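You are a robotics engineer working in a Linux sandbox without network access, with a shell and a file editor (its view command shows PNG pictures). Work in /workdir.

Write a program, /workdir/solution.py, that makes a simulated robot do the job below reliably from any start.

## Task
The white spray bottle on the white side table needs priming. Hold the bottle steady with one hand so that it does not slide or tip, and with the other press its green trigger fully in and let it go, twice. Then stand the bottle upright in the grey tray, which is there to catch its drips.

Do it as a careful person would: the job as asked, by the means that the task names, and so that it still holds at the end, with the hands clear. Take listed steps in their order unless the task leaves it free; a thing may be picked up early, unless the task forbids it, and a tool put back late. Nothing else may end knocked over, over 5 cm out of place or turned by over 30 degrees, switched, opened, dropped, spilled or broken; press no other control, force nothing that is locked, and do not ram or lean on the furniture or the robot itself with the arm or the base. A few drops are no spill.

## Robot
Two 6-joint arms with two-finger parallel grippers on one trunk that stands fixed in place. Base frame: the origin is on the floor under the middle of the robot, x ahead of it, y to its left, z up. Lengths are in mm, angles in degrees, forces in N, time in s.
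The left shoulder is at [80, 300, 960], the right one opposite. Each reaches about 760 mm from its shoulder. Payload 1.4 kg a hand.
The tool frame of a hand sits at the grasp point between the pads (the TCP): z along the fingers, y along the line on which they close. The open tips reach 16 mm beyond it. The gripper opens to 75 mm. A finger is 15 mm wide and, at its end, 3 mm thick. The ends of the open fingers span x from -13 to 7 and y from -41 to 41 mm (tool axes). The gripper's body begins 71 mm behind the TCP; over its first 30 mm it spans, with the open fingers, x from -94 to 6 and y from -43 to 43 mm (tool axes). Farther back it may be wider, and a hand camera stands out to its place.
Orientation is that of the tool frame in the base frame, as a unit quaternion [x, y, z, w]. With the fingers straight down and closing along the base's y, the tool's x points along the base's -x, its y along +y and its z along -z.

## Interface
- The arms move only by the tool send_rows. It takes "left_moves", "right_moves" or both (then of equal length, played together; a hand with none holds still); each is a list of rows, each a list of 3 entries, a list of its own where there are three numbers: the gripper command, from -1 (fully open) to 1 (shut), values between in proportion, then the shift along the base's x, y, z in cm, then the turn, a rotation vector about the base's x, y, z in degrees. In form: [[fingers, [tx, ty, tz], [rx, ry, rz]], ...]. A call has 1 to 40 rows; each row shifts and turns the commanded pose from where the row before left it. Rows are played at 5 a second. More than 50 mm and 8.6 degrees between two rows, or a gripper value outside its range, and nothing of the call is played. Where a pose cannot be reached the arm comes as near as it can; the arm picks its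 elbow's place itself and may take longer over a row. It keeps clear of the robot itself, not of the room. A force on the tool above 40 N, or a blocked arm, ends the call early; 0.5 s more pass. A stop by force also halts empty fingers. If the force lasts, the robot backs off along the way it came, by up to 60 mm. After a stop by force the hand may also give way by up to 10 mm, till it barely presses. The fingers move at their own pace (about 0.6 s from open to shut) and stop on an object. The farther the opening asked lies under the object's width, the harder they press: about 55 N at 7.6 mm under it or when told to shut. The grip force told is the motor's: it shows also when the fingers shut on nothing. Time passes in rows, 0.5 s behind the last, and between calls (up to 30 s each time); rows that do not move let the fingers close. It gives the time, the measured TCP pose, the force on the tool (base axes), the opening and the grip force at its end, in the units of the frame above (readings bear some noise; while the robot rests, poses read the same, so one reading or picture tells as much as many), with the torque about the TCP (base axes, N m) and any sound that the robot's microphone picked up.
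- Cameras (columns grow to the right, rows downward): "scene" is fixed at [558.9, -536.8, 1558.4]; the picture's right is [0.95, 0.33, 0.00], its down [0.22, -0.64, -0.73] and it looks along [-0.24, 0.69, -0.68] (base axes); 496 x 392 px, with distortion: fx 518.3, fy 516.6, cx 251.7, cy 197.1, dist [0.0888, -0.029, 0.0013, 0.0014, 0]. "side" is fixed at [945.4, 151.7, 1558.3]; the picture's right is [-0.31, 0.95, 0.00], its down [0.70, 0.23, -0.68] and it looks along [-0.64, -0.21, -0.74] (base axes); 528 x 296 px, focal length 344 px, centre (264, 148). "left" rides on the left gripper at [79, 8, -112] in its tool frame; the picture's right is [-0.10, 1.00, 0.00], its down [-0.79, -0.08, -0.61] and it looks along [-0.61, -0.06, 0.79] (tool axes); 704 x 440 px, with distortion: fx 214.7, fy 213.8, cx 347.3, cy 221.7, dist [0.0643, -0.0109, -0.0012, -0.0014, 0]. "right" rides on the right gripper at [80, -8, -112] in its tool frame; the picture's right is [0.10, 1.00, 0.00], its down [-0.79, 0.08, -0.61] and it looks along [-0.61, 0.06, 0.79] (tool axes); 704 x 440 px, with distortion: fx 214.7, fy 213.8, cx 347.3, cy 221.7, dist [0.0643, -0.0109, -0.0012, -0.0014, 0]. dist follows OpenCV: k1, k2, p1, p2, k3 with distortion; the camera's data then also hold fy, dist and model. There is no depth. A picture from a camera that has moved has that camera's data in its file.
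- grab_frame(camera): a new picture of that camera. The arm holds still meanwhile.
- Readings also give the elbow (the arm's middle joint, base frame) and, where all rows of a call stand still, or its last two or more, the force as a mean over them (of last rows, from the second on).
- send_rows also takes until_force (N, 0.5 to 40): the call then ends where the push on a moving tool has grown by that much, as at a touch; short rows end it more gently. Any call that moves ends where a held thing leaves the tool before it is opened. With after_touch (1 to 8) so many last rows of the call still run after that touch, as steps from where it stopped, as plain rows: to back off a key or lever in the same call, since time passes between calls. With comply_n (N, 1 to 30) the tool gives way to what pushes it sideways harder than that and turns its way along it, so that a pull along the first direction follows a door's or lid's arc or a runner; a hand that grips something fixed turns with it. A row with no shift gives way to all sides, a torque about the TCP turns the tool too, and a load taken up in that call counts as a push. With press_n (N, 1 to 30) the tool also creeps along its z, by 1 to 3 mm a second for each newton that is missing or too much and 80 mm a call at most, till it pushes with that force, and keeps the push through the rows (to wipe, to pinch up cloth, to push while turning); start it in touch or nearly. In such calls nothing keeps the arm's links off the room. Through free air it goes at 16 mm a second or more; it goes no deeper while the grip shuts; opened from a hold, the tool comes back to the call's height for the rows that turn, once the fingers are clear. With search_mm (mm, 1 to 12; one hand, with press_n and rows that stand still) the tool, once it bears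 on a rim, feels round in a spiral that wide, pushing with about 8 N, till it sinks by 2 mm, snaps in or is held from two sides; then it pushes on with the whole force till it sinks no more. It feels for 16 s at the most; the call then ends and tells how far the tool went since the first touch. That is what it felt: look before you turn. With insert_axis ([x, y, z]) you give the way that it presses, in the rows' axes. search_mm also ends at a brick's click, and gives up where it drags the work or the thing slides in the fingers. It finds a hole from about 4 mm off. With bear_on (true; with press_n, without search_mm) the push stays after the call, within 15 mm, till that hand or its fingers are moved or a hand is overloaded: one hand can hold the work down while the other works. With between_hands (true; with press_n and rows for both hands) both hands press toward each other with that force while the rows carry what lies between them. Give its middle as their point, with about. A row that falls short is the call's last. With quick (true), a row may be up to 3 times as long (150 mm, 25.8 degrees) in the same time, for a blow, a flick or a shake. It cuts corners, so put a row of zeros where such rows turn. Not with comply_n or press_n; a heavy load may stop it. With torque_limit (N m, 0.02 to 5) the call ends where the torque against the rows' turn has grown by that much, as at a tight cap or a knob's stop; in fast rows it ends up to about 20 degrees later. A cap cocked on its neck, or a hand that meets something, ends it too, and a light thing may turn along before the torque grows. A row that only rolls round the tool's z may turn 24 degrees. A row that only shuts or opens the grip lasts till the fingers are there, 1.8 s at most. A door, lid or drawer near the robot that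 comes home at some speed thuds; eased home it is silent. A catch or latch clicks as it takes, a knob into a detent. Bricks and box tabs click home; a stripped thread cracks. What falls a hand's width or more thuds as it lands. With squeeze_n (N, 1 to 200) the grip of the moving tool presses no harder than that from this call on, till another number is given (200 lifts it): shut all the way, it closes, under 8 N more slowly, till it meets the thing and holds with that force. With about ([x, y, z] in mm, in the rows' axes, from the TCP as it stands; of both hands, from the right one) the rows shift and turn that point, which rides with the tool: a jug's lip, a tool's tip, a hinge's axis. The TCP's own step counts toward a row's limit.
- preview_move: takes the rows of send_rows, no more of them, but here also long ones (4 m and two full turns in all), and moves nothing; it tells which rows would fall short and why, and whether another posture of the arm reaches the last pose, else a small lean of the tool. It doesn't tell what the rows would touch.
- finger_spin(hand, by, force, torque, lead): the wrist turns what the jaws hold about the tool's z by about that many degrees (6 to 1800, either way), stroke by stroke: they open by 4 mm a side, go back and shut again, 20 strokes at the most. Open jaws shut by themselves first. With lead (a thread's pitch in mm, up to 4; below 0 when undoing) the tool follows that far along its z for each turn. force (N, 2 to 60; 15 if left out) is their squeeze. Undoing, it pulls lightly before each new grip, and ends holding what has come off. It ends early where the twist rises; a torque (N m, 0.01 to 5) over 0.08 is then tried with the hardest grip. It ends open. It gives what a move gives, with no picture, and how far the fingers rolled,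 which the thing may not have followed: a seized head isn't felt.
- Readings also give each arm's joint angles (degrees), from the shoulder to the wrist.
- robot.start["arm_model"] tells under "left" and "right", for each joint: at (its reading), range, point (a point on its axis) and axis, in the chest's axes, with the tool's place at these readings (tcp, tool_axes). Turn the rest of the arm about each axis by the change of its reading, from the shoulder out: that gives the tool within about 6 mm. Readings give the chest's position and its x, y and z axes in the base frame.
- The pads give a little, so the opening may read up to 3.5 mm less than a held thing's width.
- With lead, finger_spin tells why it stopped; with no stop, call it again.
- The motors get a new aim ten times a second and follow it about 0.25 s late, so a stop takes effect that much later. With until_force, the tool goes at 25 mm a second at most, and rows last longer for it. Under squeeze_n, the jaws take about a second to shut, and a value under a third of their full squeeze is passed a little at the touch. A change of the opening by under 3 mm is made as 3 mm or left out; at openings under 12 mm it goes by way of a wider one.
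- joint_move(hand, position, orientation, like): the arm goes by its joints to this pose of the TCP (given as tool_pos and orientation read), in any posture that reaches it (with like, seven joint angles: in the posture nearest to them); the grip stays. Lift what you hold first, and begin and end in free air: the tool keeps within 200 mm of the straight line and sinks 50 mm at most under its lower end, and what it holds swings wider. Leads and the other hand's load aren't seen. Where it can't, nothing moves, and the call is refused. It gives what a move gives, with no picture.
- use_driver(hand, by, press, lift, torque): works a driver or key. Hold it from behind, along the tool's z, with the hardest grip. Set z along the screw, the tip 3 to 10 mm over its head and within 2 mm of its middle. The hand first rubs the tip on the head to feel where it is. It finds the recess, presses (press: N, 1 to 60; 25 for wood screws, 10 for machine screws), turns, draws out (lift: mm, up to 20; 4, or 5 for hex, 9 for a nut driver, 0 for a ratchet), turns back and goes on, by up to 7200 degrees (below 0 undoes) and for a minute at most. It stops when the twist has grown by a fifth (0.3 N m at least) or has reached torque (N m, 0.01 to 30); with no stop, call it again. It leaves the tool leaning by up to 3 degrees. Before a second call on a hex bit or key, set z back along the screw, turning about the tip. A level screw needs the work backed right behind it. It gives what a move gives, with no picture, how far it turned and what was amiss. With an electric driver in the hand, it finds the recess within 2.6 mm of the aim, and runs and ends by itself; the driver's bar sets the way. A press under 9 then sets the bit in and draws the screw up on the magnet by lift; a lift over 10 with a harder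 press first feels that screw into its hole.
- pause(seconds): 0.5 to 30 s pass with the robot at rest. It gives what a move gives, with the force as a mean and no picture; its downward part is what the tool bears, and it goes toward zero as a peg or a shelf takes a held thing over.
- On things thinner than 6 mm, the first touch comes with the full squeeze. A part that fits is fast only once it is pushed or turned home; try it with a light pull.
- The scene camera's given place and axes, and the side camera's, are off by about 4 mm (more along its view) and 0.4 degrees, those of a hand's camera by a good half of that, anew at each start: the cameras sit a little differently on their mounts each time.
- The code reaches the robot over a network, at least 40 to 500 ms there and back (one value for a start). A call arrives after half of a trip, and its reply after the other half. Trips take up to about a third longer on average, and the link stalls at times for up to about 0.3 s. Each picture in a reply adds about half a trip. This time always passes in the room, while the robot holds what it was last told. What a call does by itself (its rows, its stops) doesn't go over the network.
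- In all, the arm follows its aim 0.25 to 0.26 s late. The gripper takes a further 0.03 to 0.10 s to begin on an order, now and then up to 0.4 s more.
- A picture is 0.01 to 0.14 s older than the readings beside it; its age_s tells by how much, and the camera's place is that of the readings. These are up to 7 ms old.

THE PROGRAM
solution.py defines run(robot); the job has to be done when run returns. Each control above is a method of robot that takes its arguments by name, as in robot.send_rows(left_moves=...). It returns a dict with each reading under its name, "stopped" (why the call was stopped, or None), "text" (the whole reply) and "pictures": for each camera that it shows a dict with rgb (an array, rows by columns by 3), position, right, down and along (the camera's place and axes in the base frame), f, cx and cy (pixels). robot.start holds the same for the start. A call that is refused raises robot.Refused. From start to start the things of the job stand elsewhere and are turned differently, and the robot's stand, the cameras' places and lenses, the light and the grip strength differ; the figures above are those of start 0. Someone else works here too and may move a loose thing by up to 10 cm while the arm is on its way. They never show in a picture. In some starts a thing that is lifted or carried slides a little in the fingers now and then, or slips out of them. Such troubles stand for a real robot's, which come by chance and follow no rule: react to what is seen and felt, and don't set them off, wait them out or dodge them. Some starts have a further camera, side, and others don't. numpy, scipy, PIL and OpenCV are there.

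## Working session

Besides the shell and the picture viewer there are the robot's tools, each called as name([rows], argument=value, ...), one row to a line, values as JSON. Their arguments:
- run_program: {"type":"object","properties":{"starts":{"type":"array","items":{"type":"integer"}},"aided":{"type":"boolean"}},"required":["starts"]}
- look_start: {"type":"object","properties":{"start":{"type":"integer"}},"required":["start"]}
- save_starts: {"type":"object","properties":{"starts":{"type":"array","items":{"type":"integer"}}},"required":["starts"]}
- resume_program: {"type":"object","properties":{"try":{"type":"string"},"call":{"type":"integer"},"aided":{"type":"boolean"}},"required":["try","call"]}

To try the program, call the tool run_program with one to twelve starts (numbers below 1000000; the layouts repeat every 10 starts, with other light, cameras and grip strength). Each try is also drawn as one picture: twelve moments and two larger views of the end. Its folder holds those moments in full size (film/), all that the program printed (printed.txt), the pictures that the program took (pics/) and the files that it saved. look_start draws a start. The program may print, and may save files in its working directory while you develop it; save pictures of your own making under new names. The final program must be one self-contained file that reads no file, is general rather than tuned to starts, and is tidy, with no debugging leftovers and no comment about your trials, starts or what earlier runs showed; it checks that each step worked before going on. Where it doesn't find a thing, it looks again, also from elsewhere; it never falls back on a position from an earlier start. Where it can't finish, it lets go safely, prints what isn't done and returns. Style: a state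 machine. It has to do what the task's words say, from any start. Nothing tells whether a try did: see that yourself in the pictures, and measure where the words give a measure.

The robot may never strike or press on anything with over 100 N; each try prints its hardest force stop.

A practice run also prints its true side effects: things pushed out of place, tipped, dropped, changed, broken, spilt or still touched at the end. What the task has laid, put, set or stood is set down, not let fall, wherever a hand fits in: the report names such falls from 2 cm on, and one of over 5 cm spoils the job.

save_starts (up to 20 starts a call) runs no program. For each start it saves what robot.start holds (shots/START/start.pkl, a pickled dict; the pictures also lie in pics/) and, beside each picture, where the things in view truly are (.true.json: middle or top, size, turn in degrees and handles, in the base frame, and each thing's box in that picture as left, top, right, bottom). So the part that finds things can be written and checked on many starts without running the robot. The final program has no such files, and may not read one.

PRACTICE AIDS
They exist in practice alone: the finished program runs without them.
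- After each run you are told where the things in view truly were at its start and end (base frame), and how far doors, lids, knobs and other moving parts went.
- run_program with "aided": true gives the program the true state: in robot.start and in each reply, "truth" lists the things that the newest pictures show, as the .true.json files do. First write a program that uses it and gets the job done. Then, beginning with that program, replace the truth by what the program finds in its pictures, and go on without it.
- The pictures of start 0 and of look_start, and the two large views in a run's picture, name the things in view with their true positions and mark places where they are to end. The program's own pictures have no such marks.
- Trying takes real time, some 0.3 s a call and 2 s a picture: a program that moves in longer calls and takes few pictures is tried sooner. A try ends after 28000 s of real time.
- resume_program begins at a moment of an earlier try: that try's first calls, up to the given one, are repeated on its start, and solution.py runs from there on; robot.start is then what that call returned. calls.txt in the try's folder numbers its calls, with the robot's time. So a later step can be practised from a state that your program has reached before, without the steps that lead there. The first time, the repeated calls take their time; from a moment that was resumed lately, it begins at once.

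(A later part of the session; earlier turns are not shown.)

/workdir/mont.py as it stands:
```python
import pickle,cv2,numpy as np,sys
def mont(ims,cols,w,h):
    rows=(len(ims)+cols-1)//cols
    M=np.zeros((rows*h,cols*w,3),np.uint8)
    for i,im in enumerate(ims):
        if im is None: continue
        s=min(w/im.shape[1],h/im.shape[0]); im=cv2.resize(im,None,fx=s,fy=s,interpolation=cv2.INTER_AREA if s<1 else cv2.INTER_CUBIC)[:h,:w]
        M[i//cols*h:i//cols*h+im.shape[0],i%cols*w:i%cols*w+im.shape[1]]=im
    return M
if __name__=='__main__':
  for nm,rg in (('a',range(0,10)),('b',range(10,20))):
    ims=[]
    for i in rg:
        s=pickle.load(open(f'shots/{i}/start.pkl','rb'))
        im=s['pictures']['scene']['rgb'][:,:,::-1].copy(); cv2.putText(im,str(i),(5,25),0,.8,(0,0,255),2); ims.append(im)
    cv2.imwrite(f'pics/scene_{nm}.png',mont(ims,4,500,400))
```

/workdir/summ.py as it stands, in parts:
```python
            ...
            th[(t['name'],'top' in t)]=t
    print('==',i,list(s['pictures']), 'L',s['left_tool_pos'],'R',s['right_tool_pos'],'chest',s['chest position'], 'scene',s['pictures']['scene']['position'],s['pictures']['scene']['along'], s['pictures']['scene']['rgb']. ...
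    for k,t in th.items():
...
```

View /workdir/pics/scene_a.png

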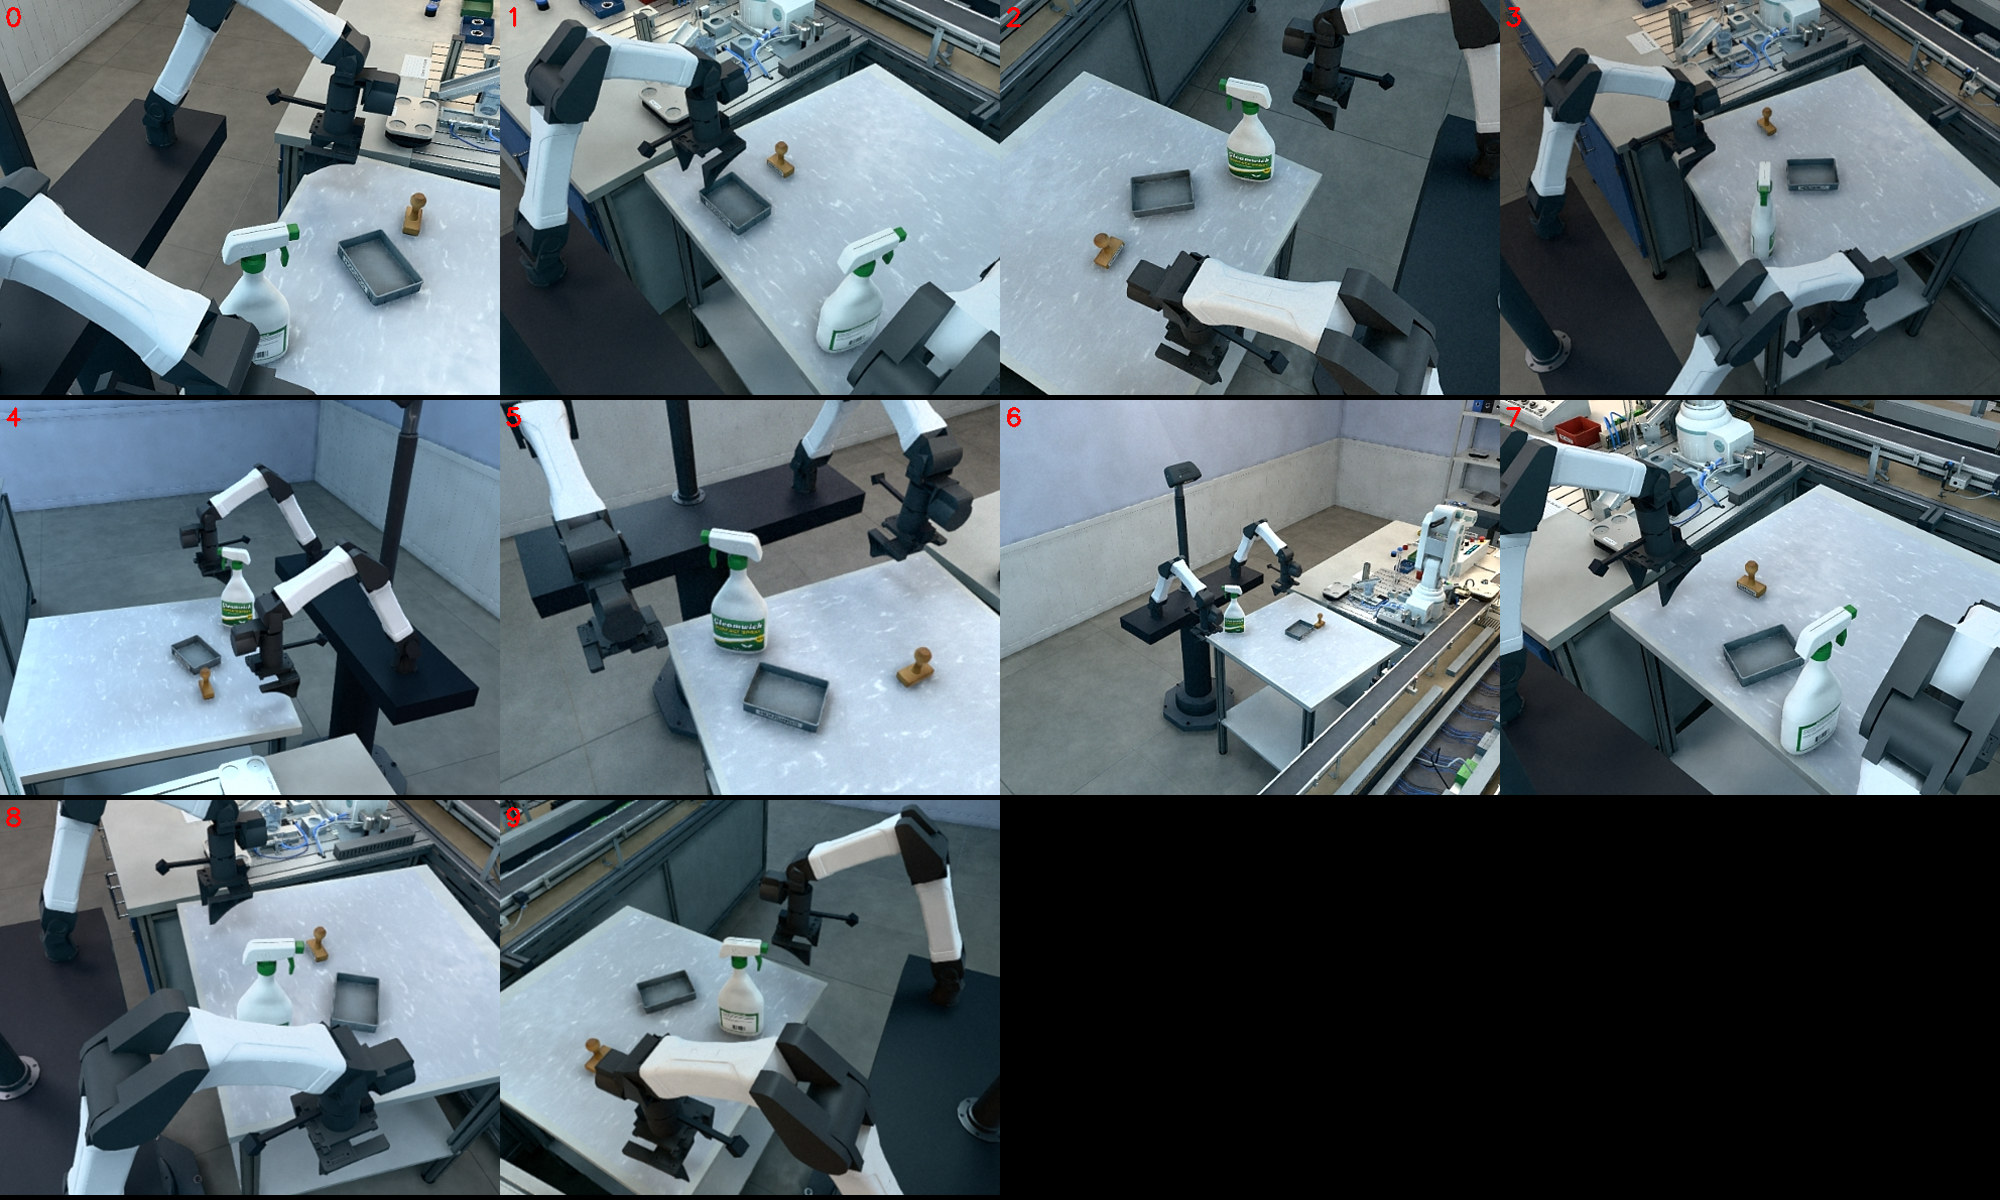

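View /workdir/pics/scene_b.png

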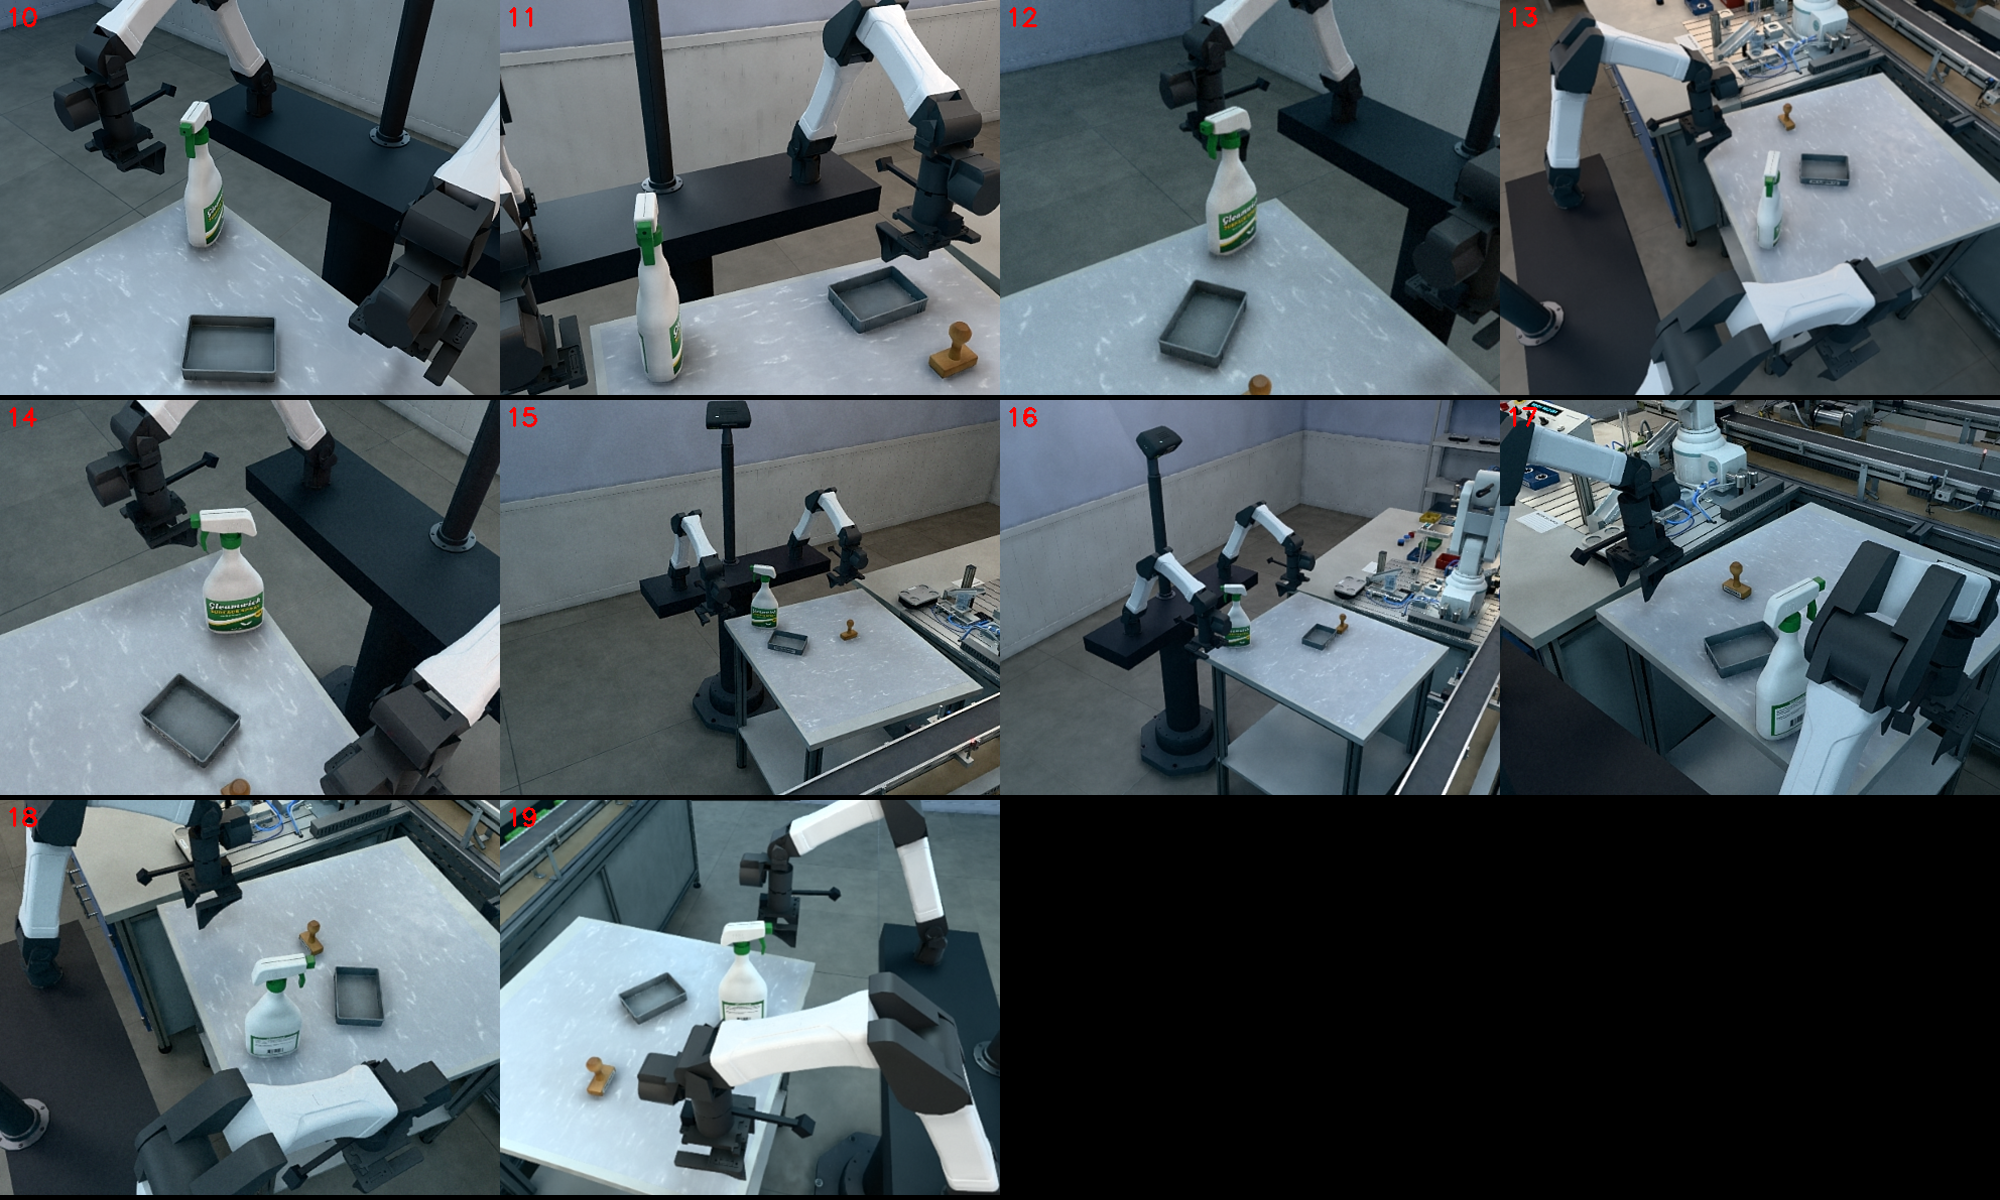

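```bash
cd /workdir; cat > m2.py <<'E'
from mont import *
import json
for cam in ('side','right'):
    ims=[]
    for i in range(0,20):
        s=pickle.load(open(f'shots/{i}/start.pkl','rb'))
        p=s['pictures'][cam]
        if cam=='side': print(i,p['position'],p['along'],p['f'],p['rgb'].shape)
        im=p['rgb'][:,:,::-1].copy(); cv2.putText(im,str(i),(5,25),0,.8,(0,0,255),2); ims.append(im)
    cv2.imwrite(f'pics/{cam}_all.png',mont(ims,4,500,300))
ims=[]
for i in (0,2,5,12,14,11,10,8):
    s=pickle.load(open(f'shots/{i}/start.pkl','rb'))
    t=[t for t in json.load(open(f'shots/{i}/pics/000_scene.true.json'))['things'] if t['name']=='spray bottle'][0]
    l,tp,r,b=t['box']
    ims.append(s['pictures']['scene']['rgb'][max(tp-10,0):b+10,max(l-15,0):r+15,::-1].copy())
cv2.imwrite('pics/zoom.png',mont(ims,4,480,700))
E
python3 m2.py
```

```text
0 [ 945.4  151.7 1558.3] [-0.643  -0.2099 -0.7365] 343.6 (296, 528, 3)
1 [ 751.9 1277.8 1777.3] [-0.2521 -0.805  -0.537 ] 406.6 (296, 528, 3)
2 [ 836.3  332.4 2074.3] [-0.2605 -0.3231 -0.9098] 406.6 (296, 528, 3)
3 [ 2.9160e+02 -1.2000e+00  1.7802e+03] [ 0.2658 -0.0043 -0.964 ] 313.2 (296, 528, 3)
4 [ 529.7  200.9 1752.1] [-0.1649 -0.2826 -0.9449] 406.6 (296, 528, 3)
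5 [ 228.3   65.4 1777.7] [ 0.2927 -0.099  -0.9511] 384.4 (296, 528, 3)
6 [ 154.7  113.5 1740.8] [ 0.3912 -0.1572 -0.9068] 393.8 (296, 528, 3)
7 [ 514.7  189.1 1751.6] [-0.2624 -0.2899 -0.9204] 406.6 (296, 528, 3)
8 [ 507.9  299.9 1745.8] [-0.1049 -0.3814 -0.9185] 406.6 (296, 528, 3)
9 [ 171.   173.  2109.6] [ 0.2665 -0.2242 -0.9374] 406.6 (296, 528, 3)
10 [ 120.7  118.5 1728.6] [ 0.4019 -0.1512 -0.9031] 406.6 (296, 528, 3)
11 [ 441.8  211.7 1777.7] [-0.1757 -0.236  -0.9557] 377.3 (296, 528, 3)
12 [ 344.9  222.6 1761.4] [ 0.2144 -0.3472 -0.913 ] 406.6 (296, 528, 3)
13 [  54.7  -15.8 2066.9] [ 0.4063  0.0174 -0.9136] 406.6 (296, 528, 3)
14 [ 477.2 -509.9 1601.2] [-0.1217  0.6455 -0.754 ] 406.6 (296, 528, 3)
15 [ 308.8   89.8 1793.3] [ 0.1624 -0.1484 -0.9755] 376.6 (296, 528, 3)
16 [ 229.9  -69.6 1771. ] [ 0.284   0.1051 -0.953 ] 279.7 (296, 528, 3)
17 [ 917.3  256.6 1452.9] [-0.7185 -0.3524 -0.5997] 406.6 (296, 528, 3)
18 [ 801.6 -497.2 1513.5] [-0.434   0.565  -0.7017] 388.0 (296, 528, 3)
19 [ 211.7 -534.1 1544.8] [ 0.3061  0.6149 -0.7267] 335.9 (296, 528, 3)
```

View /workdir/pics/side_all.png

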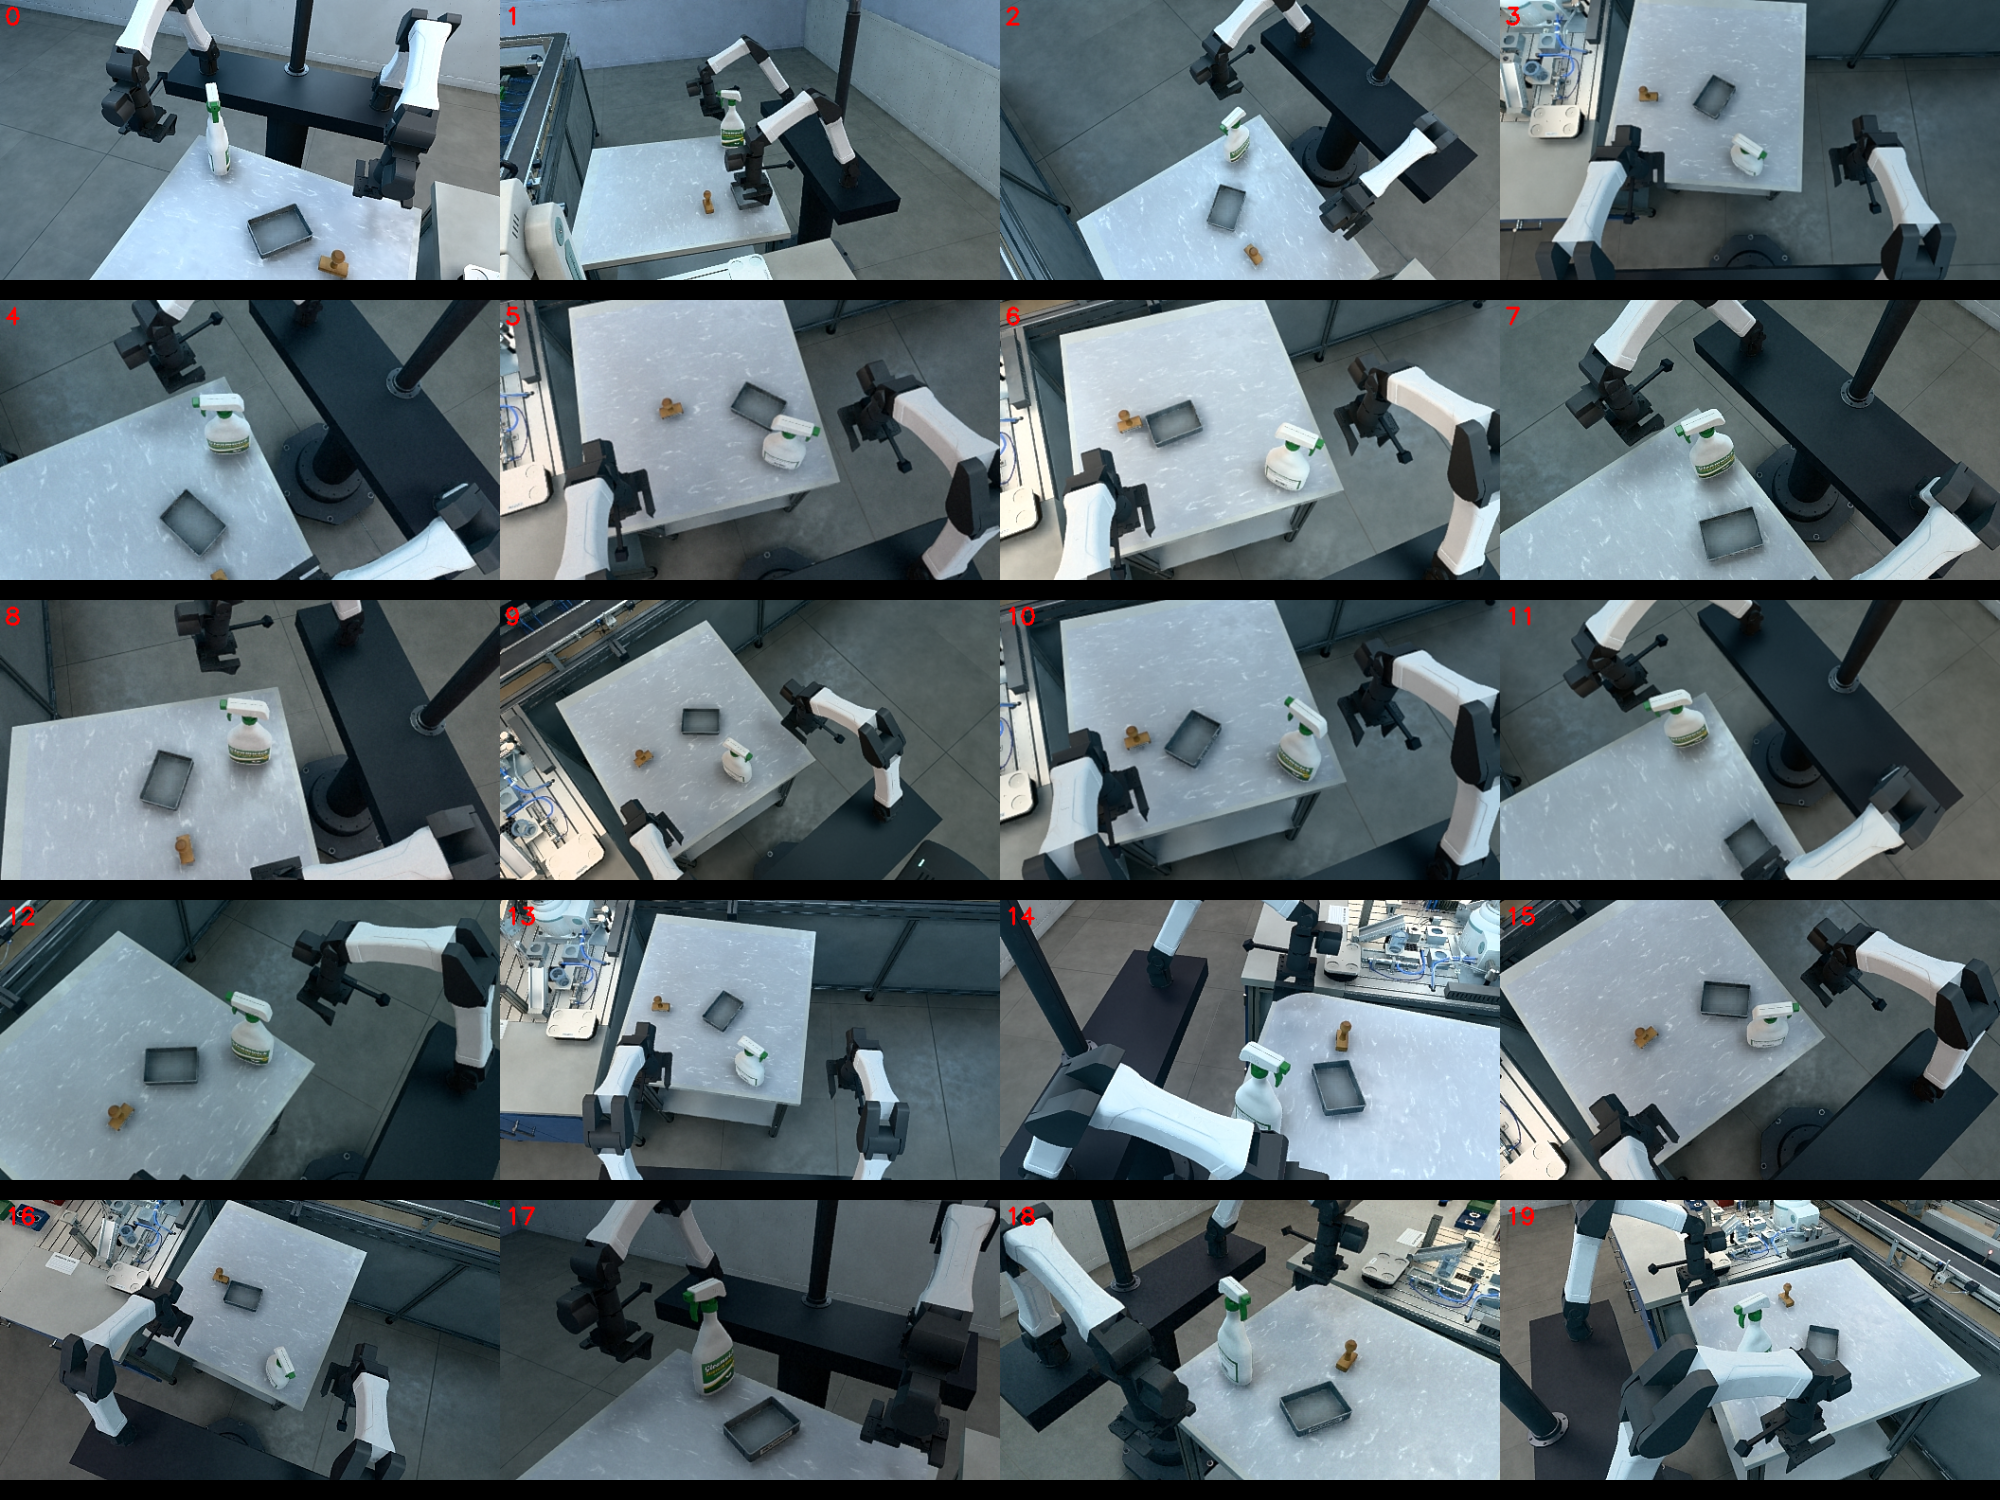

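View /workdir/pics/zoom.png

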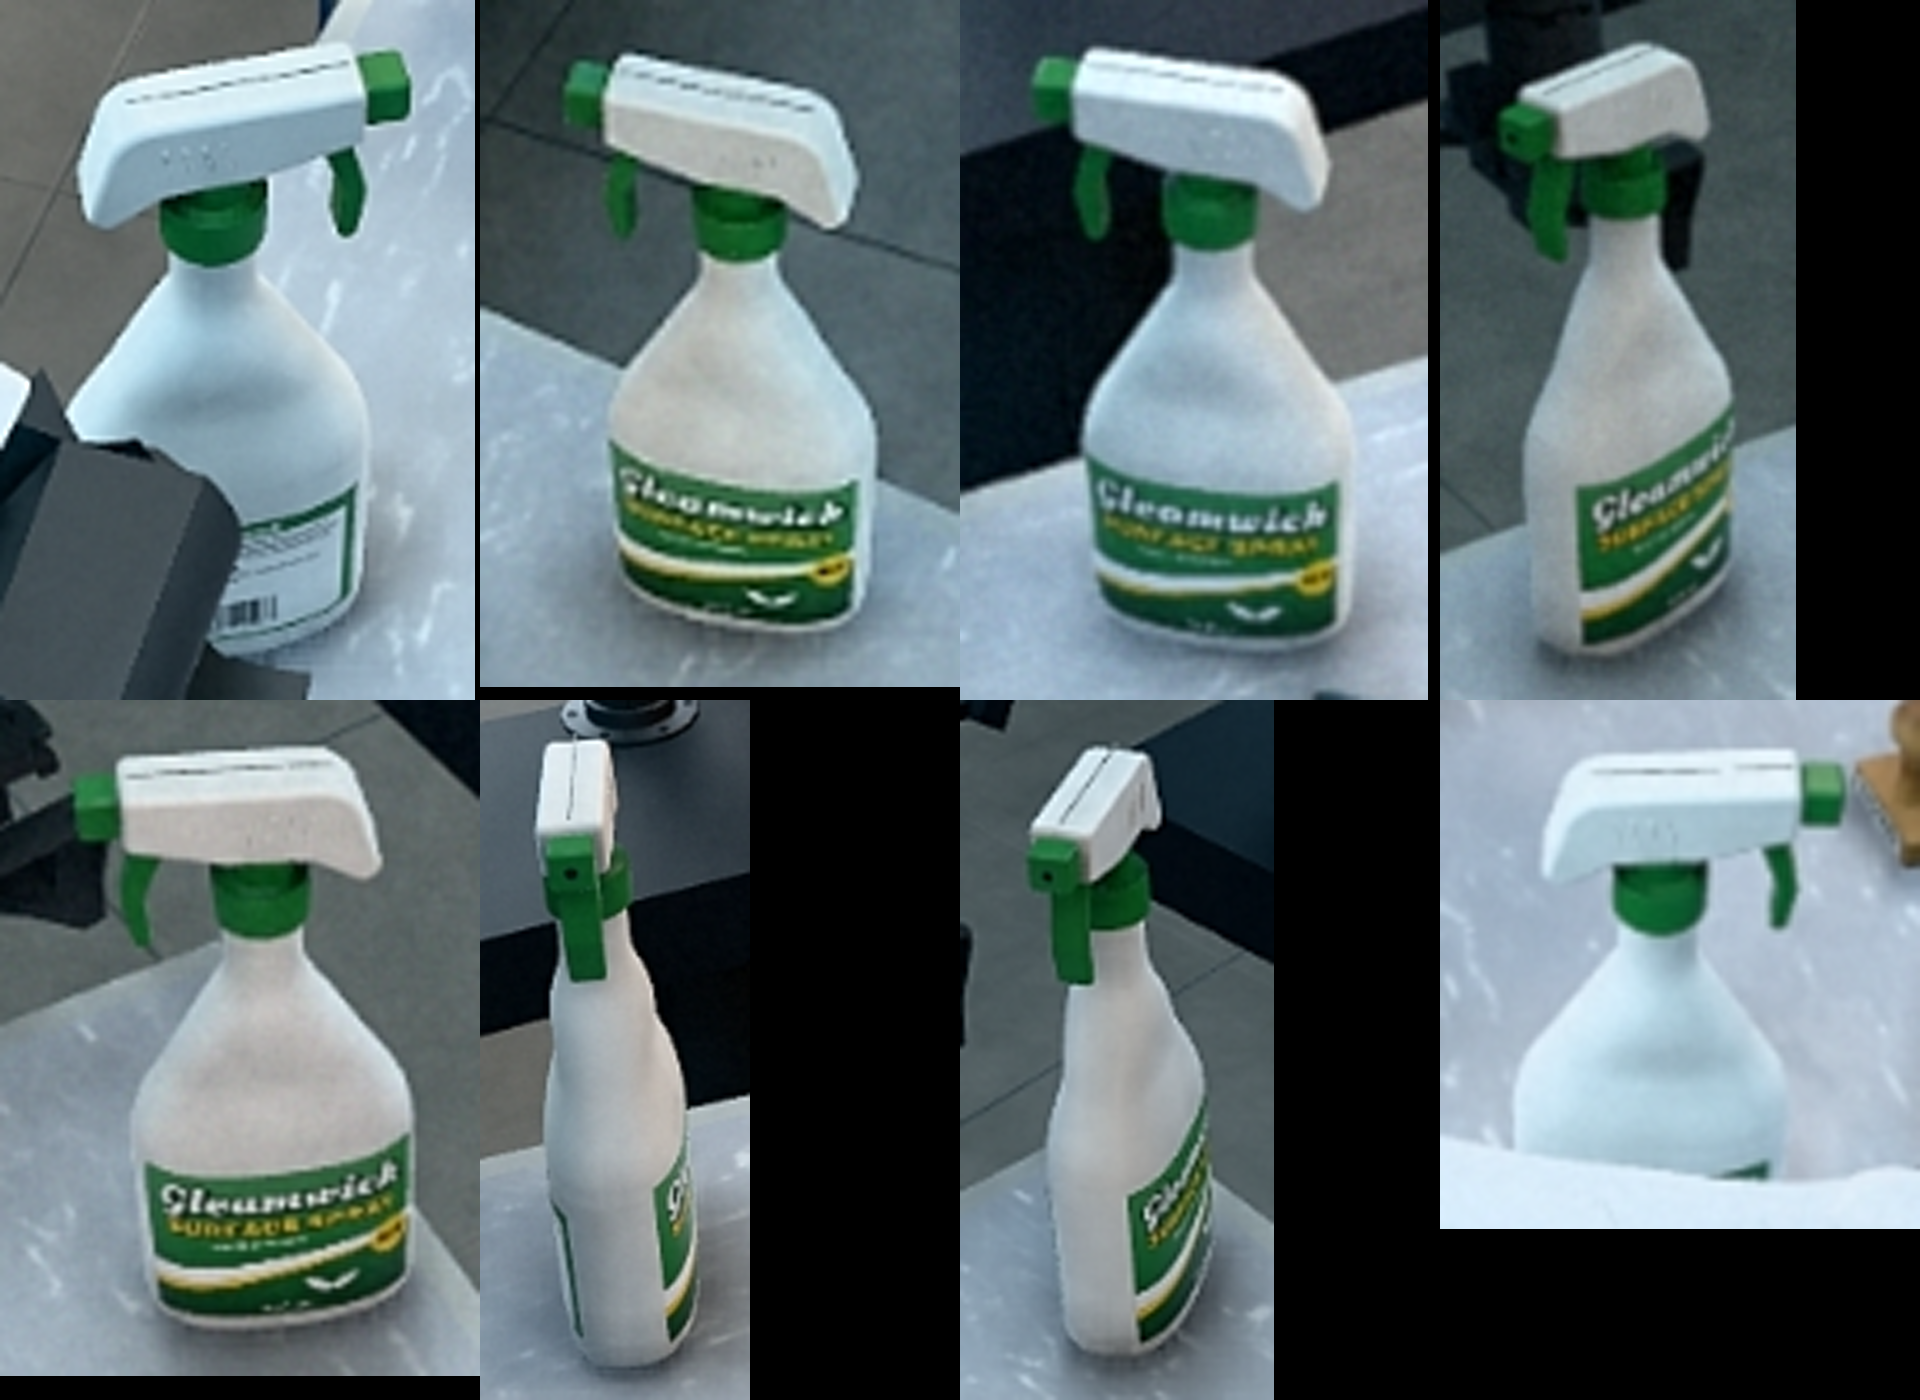

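```bash
cd /workdir; cat > k0.py <<'E'
import pickle,numpy as np
from scipy.spatial.transform import Rotation as Rot
np.set_printoptions(precision=2,suppress=True,linewidth=150)
def fk_all(m,q):
    R=np.eye(3);t=np.zeros(3);pts=[];axs=[]
    for a,p,ax,qi in zip(m['at'],m['point'],m['axis'],q):
        p=np.array(p);ax=np.array(ax)
        pts.append(R@p+t);axs.append(R@ax)
        if np.linalg.norm(ax)<.5: continue
        Ri=Rot.from_rotvec(ax/np.linalg.norm(ax)*np.radians(qi-a)).as_matrix()
        t=R@(p-Ri@p)+t;R=R@Ri
    return R@np.array(m['tcp'])+t,R@np.array(m['tool_axes']).T,np.array(pts),np.array(axs)
for i in (0,7,8):
    s=pickle.load(open(f'shots/{i}/start.pkl','rb'))
    for h in('left','right'):
        m=s['arm_model'][h]
        p,R,pts,axs=fk_all(m,[0,0,0,90,0,90,0])
        print(i,h,p,'\n',R.T.ravel(),'\n',pts.ravel(),'\n',axs.ravel())
E
python3 k0.py
cat > solution.py <<'E'
import numpy as np, time, os, sys
def show(tag,r):
    print(tag,{k:v for k,v in r.items() if k not in('pictures','text','truth','arm_model')}, list(r.get('pictures',{})), len(r.get('truth',[]) or []))
def run(robot):
    print(os.getcwd(), sys.version, os.cpu_count(), [a for a in dir(robot) if not a.startswith('_')])
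    print(robot.start.get('truth'))
    z=[-1,[0,0,0],[0,0,0]]
    r=robot.send_rows(left_moves=[[-1,[0,0,2],[0,0,0]]]*5,right_moves=[[-1,[0,0,2],[0,0,0]]]*5); show('up',r); print(r['text'])
    for i in range(3):
        r=robot.send_rows(left_moves=[z],right_moves=[z]); print(r['time'],r['left_tool_pos'],r['right_tool_pos'],r['left_wrist_force'])
    for i in range(8):
        r=robot.send_rows(left_moves=[[-1,[0,0,.2],[0,0,0]]],right_moves=[[-1,[0,-.2,0],[0,0,0]]]); print(r['time'],r['left_tool_pos'],r['right_tool_pos'],r['left_wrist_force'],r['right_wrist_force'])
    for i in range(8):
        r=robot.send_rows(left_moves=[[-1,[0,0,-.2],[0,0,0]]],right_moves=[[-1,[0,.2,0],[0,0,0]]]); print(r['time'],r['left_tool_pos'],r['right_tool_pos'],r['left_wrist_force'],r['right_wrist_force'])
    r=robot.grab_frame(camera='left'); show('grab',r); print(r['text'])
    r=robot.pause(seconds=0.5); show('pause',r); print(r['text'])
    r=robot.preview_move(left_moves=[[-1,[10,0,10],[0,-90,0]]]); show('prev',r); print(r['text'])
    r=robot.preview_move(left_moves=[[-1,[50,0,10],[0,-90,0]]]); show('prev',r); print(r['text'])
    r=robot.joint_move(hand='left',position=[500,300,1100],orientation=[0,.7071,0,.7071]); show('jm',r); print(r['text'])
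    r=robot.send_rows(left_moves=[z]); show('after',r)
    for c in('scene','side','left'): robot.grab_frame(camera=c)
    open('test.txt','w').write('x')
E
```

```text
0 left [565.24 299.99 279.97] 
 [ 0.  0. -1.  0.  1.  0.  1. -0.  0.] 
 [ 60.   300.   -40.9   80.   300.01   0.    80.   300.01   0.    79.94 299.98 263.99 325.   299.98 324.02 398.94 299.99 363.49 434.3  299.96 323.98] 
 [ 0.  0. -1.  0.  1.  0.  0.  0.  0.  0.  1.  0.  0.  1.  0. -0.  0.  1. -1.  0. -0.]
0 right [ 565.28 -299.95  280.  ] 
 [ 0.  0. -1. -0.  1.  0.  1.  0.  0.] 
 [  60.   -300.    -40.9    80.   -299.94    0.     80.   -299.94    0.     79.96 -300.    263.99  325.01 -299.98  324.    398.93 -299.96  363.5
  434.32 -300.01  324.01] 
 [ 0.  0.  1. -0.  1.  0.  0.  0.  0. -0.  1. -0. -0.  1. -0.  0.  0. -1.  1.  0.  0.]
7 left [565.32 299.96 279.95] 
 [-0.  0. -1. -0.  1.  0.  1.  0. -0.] 
 [ 60.   300.   -40.9   80.   299.93   0.    80.   299.93   0.    79.98 299.95 263.99 325.04 299.97 323.99 398.98 299.94 363.44 434.36 299.98 323.94] 
 [ 0.  0. -1.  0.  1.  0.  0.  0.  0.  0.  1.  0.  0.  1.  0.  0. -0.  1. -1. -0.  0.]
7 right [ 565.29 -299.93  279.94] 
 [-0.  0. -1. -0.  1.  0.  1.  0. -0.] 
 [  60.   -300.    -40.9    80.   -300.      0.     80.   -300.      0.     79.99 -299.99  264.04  325.02 -299.98  323.95  399.03 -299.97  363.45
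  434.32 -299.99  323.95] 
 [ 0.  0.  1. -0.  1.  0.  0.  0.  0. -0.  1. -0. -0.  1.  0. -0. -0. -1.  1.  0. -0.]
8 left [565.28 300.05 279.96] 
 [-0.  0. -1. -0.  1. -0.  1.  0.  0.] 
 [ 60.   300.   -40.9   80.   300.     0.    80.   300.     0.    80.04 299.96 264.   324.99 299.95 323.99 399.   300.05 363.5  434.29 300.   324.  ] 
 [ 0.  0. -1. -0.  1.  0.  0.  0.  0. -0.  1. -0. -0.  1. -0.  0.  0.  1. -1. -0. -0.]
8 right [ 565.25 -299.98  279.98] 
 [ 0. -0. -1.  0.  1. -0.  1.  0.  0.] 
 [  60.   -300.    -40.9    80.   -300.      0.     80.   -300.      0.     79.96 -300.01  263.94  324.98 -299.99  323.97  398.91 -299.98  363.46
  434.19 -299.99  323.97] 
 [ 0.  0.  1. -0.  1.  0.  0.  0.  0. -0.  1.  0. -0.  1. -0.  0. -0. -1.  1.  0.  0.]
```

run_program(starts=[0], aided=true)

```text
start 0: the program ran to its end; ended at 26 s after 29 calls; force stops 0; side effects: none; picture: runs/002_start0/film.png
truly, at the start (base frame, mm): spray bottle middle [418.0, -116.0, 955.0], turned -151.0 degrees; spray bottle trigger middle [450.0, -98.0, 1045.0], turned to -0.0 degrees (shut 0.0, open 20.0); housing tray top [575.0, 103.0, 823.0], turned -50.0 degrees; rubber stamp middle [621.0, 240.0, 859.0], turned -90.0 degrees; housing tray middle [575.0, 103.0, 834.0], turned -50.0 degrees; workpiece pallet middle [582.0, 590.0, 823.0], turned -90.0 degrees
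truly, at the end (base frame, mm): spray bottle middle [418.0, -116.0, 955.0], turned -151.0 degrees; spray bottle trigger middle [450.0, -98.0, 1045.0], turned to -0.0 degrees (shut 0.0, open 20.0); housing tray top [575.0, 103.0, 823.0], turned -50.0 degrees; rubber stamp middle [621.0, 240.0, 859.0], turned -90.0 degrees; housing tray middle [575.0, 103.0, 834.0], turned -50.0 degrees; workpiece pallet middle [582.0, 590.0, 823.0], turned -90.0 degrees
truly, parts that move: spray bottle trigger turns from 0 (shut) to 20 (open) degrees: -0 at the start, -0 to -0 on the way, -0 at the end
clear posture reaches the last pose from here)
jm {'stopped': None, 'time': 23.9, 'left_tool_pos': [501.9, 302.3, 1098.7], 'left_orientation': [-0.003, 0.711, 0.005, 0.704], 'left_wrist_force': [3.0, 0.3, -0.3], 'left_moment': [0.02, -0.01, 0.07], 'left_grip_width': 74.9, 'left_finger_force': 0.1, 'left_joint angles': [-0.1, -13.1, 0.0, 133.4, -29.7, 90.5, -0.2], 'left_elbow': [20.0, 299.9, 1216.9], 'right_tool_pos': [398.0, -302.8, 982.8], 'right_orientation': [-0.002, 1.0, -0.003, -0.001], 'right_wrist_force': [-0.1, -1.0, 0.0], 'right_moment': [0.02, -0.03, 0.02], 'right_grip_width': 74.9, 'right_finger_force': 0.1, 'right_joint angles': [-0.3, 24.9, 0.0, 73.5, 81.7, 90.3, -0.5], 'right_elbow': [190.9, -301.0, 1199.1], 'chest position': [-0.0, -0.2, 959.9], 'chest axes': [[1.0, 0.0, 0.0], [0.0, 1.0, 0.0], [0.0, 0.0, 1.0]]} [] 6
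time: 23.9
left_tool_pos: [501.9, 302.3, 1098.7]
left_orientation: [-0.003, 0.711, 0.005, 0.704]
left_wrist_force: [3.0, 0.3, -0.3]
left_moment: [0.02, -0.01, 0.07]
left_grip_width: 74.9
left_finger_force: 0.1
left_joint angles: [-0.1, -13.1, 0.0, 133.4, -29.7, 90.5, -0.2]
left_elbow: [20.0, 299.9, 1216.9]
right_tool_pos: [398.0, -302.8, 982.8]
right_orientation: [-0.002, 1.0, -0.003, -0.001]
right_wrist_force: [-0.1, -1.0, 0.0]
right_moment: [0.02, -0.03, 0.02]
right_grip_width: 74.9
right_finger_force: 0.1
right_joint angles: [-0.3, 24.9, 0.0, 73.5, 81.7, 90.3, -0.5]
right_elbow: [190.9, -301.0, 1199.1]
chest position: [-0.0, -0.2, 959.9]
chest axes: [[1.0, 0.0, 0.0], [0.0, 1.0, 0.0], [0.0, 0.0, 1.0]]
after {'stopped': None, 'time': 24.9, 'left_tool_pos': [501.5, 302.3, 1097.8], 'left_orientation': [-0.003, 0.71, 0.005, 0.704], 'left_wrist_force': [3.6, 0.2, 1.3], 'left_mean force': [3.4, 0.37, 0.68], 'left_moment': [0.07, 0.07, 0.05], 'left_grip_width': 74.9, 'left_finger_force': 0.1, 'left_joint angles': [-0.1, -13.1, 0.0, 133.7, -30.2, 90.6, -0.2], 'left_elbow': [20.0, 299.9, 1216.9], 'right_tool_pos': [398.1, -302.8, 982.8], 'right_orientation': [-0.002, 1.0, -0.003, -0.001], 'right_wrist_force': [-0.9, -1.4, -2.3], 'right_mean force': [-0.8, -0.96, -0.76], 'right_moment': [0.03, -0.01, 0.02], 'right_grip_width': 74.9, 'right_finger_force': 0.0, 'right_joint angles': [-0.3, 24.9, 0.0, 73.5, 81.7, 90.3, -0.5], 'right_elbow': [190.9, -301.0, 1199.1], "left joints allow a turn about the tool's z of": [110.0, -110.0], 'chest position': [-0.0, -0.2, 959.9], 'chest axes': [[1.0, 0.0, 0.0], [0.0, 1.0, 0.0], [0.0, 0.0, 1.0]]} [] 6
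```

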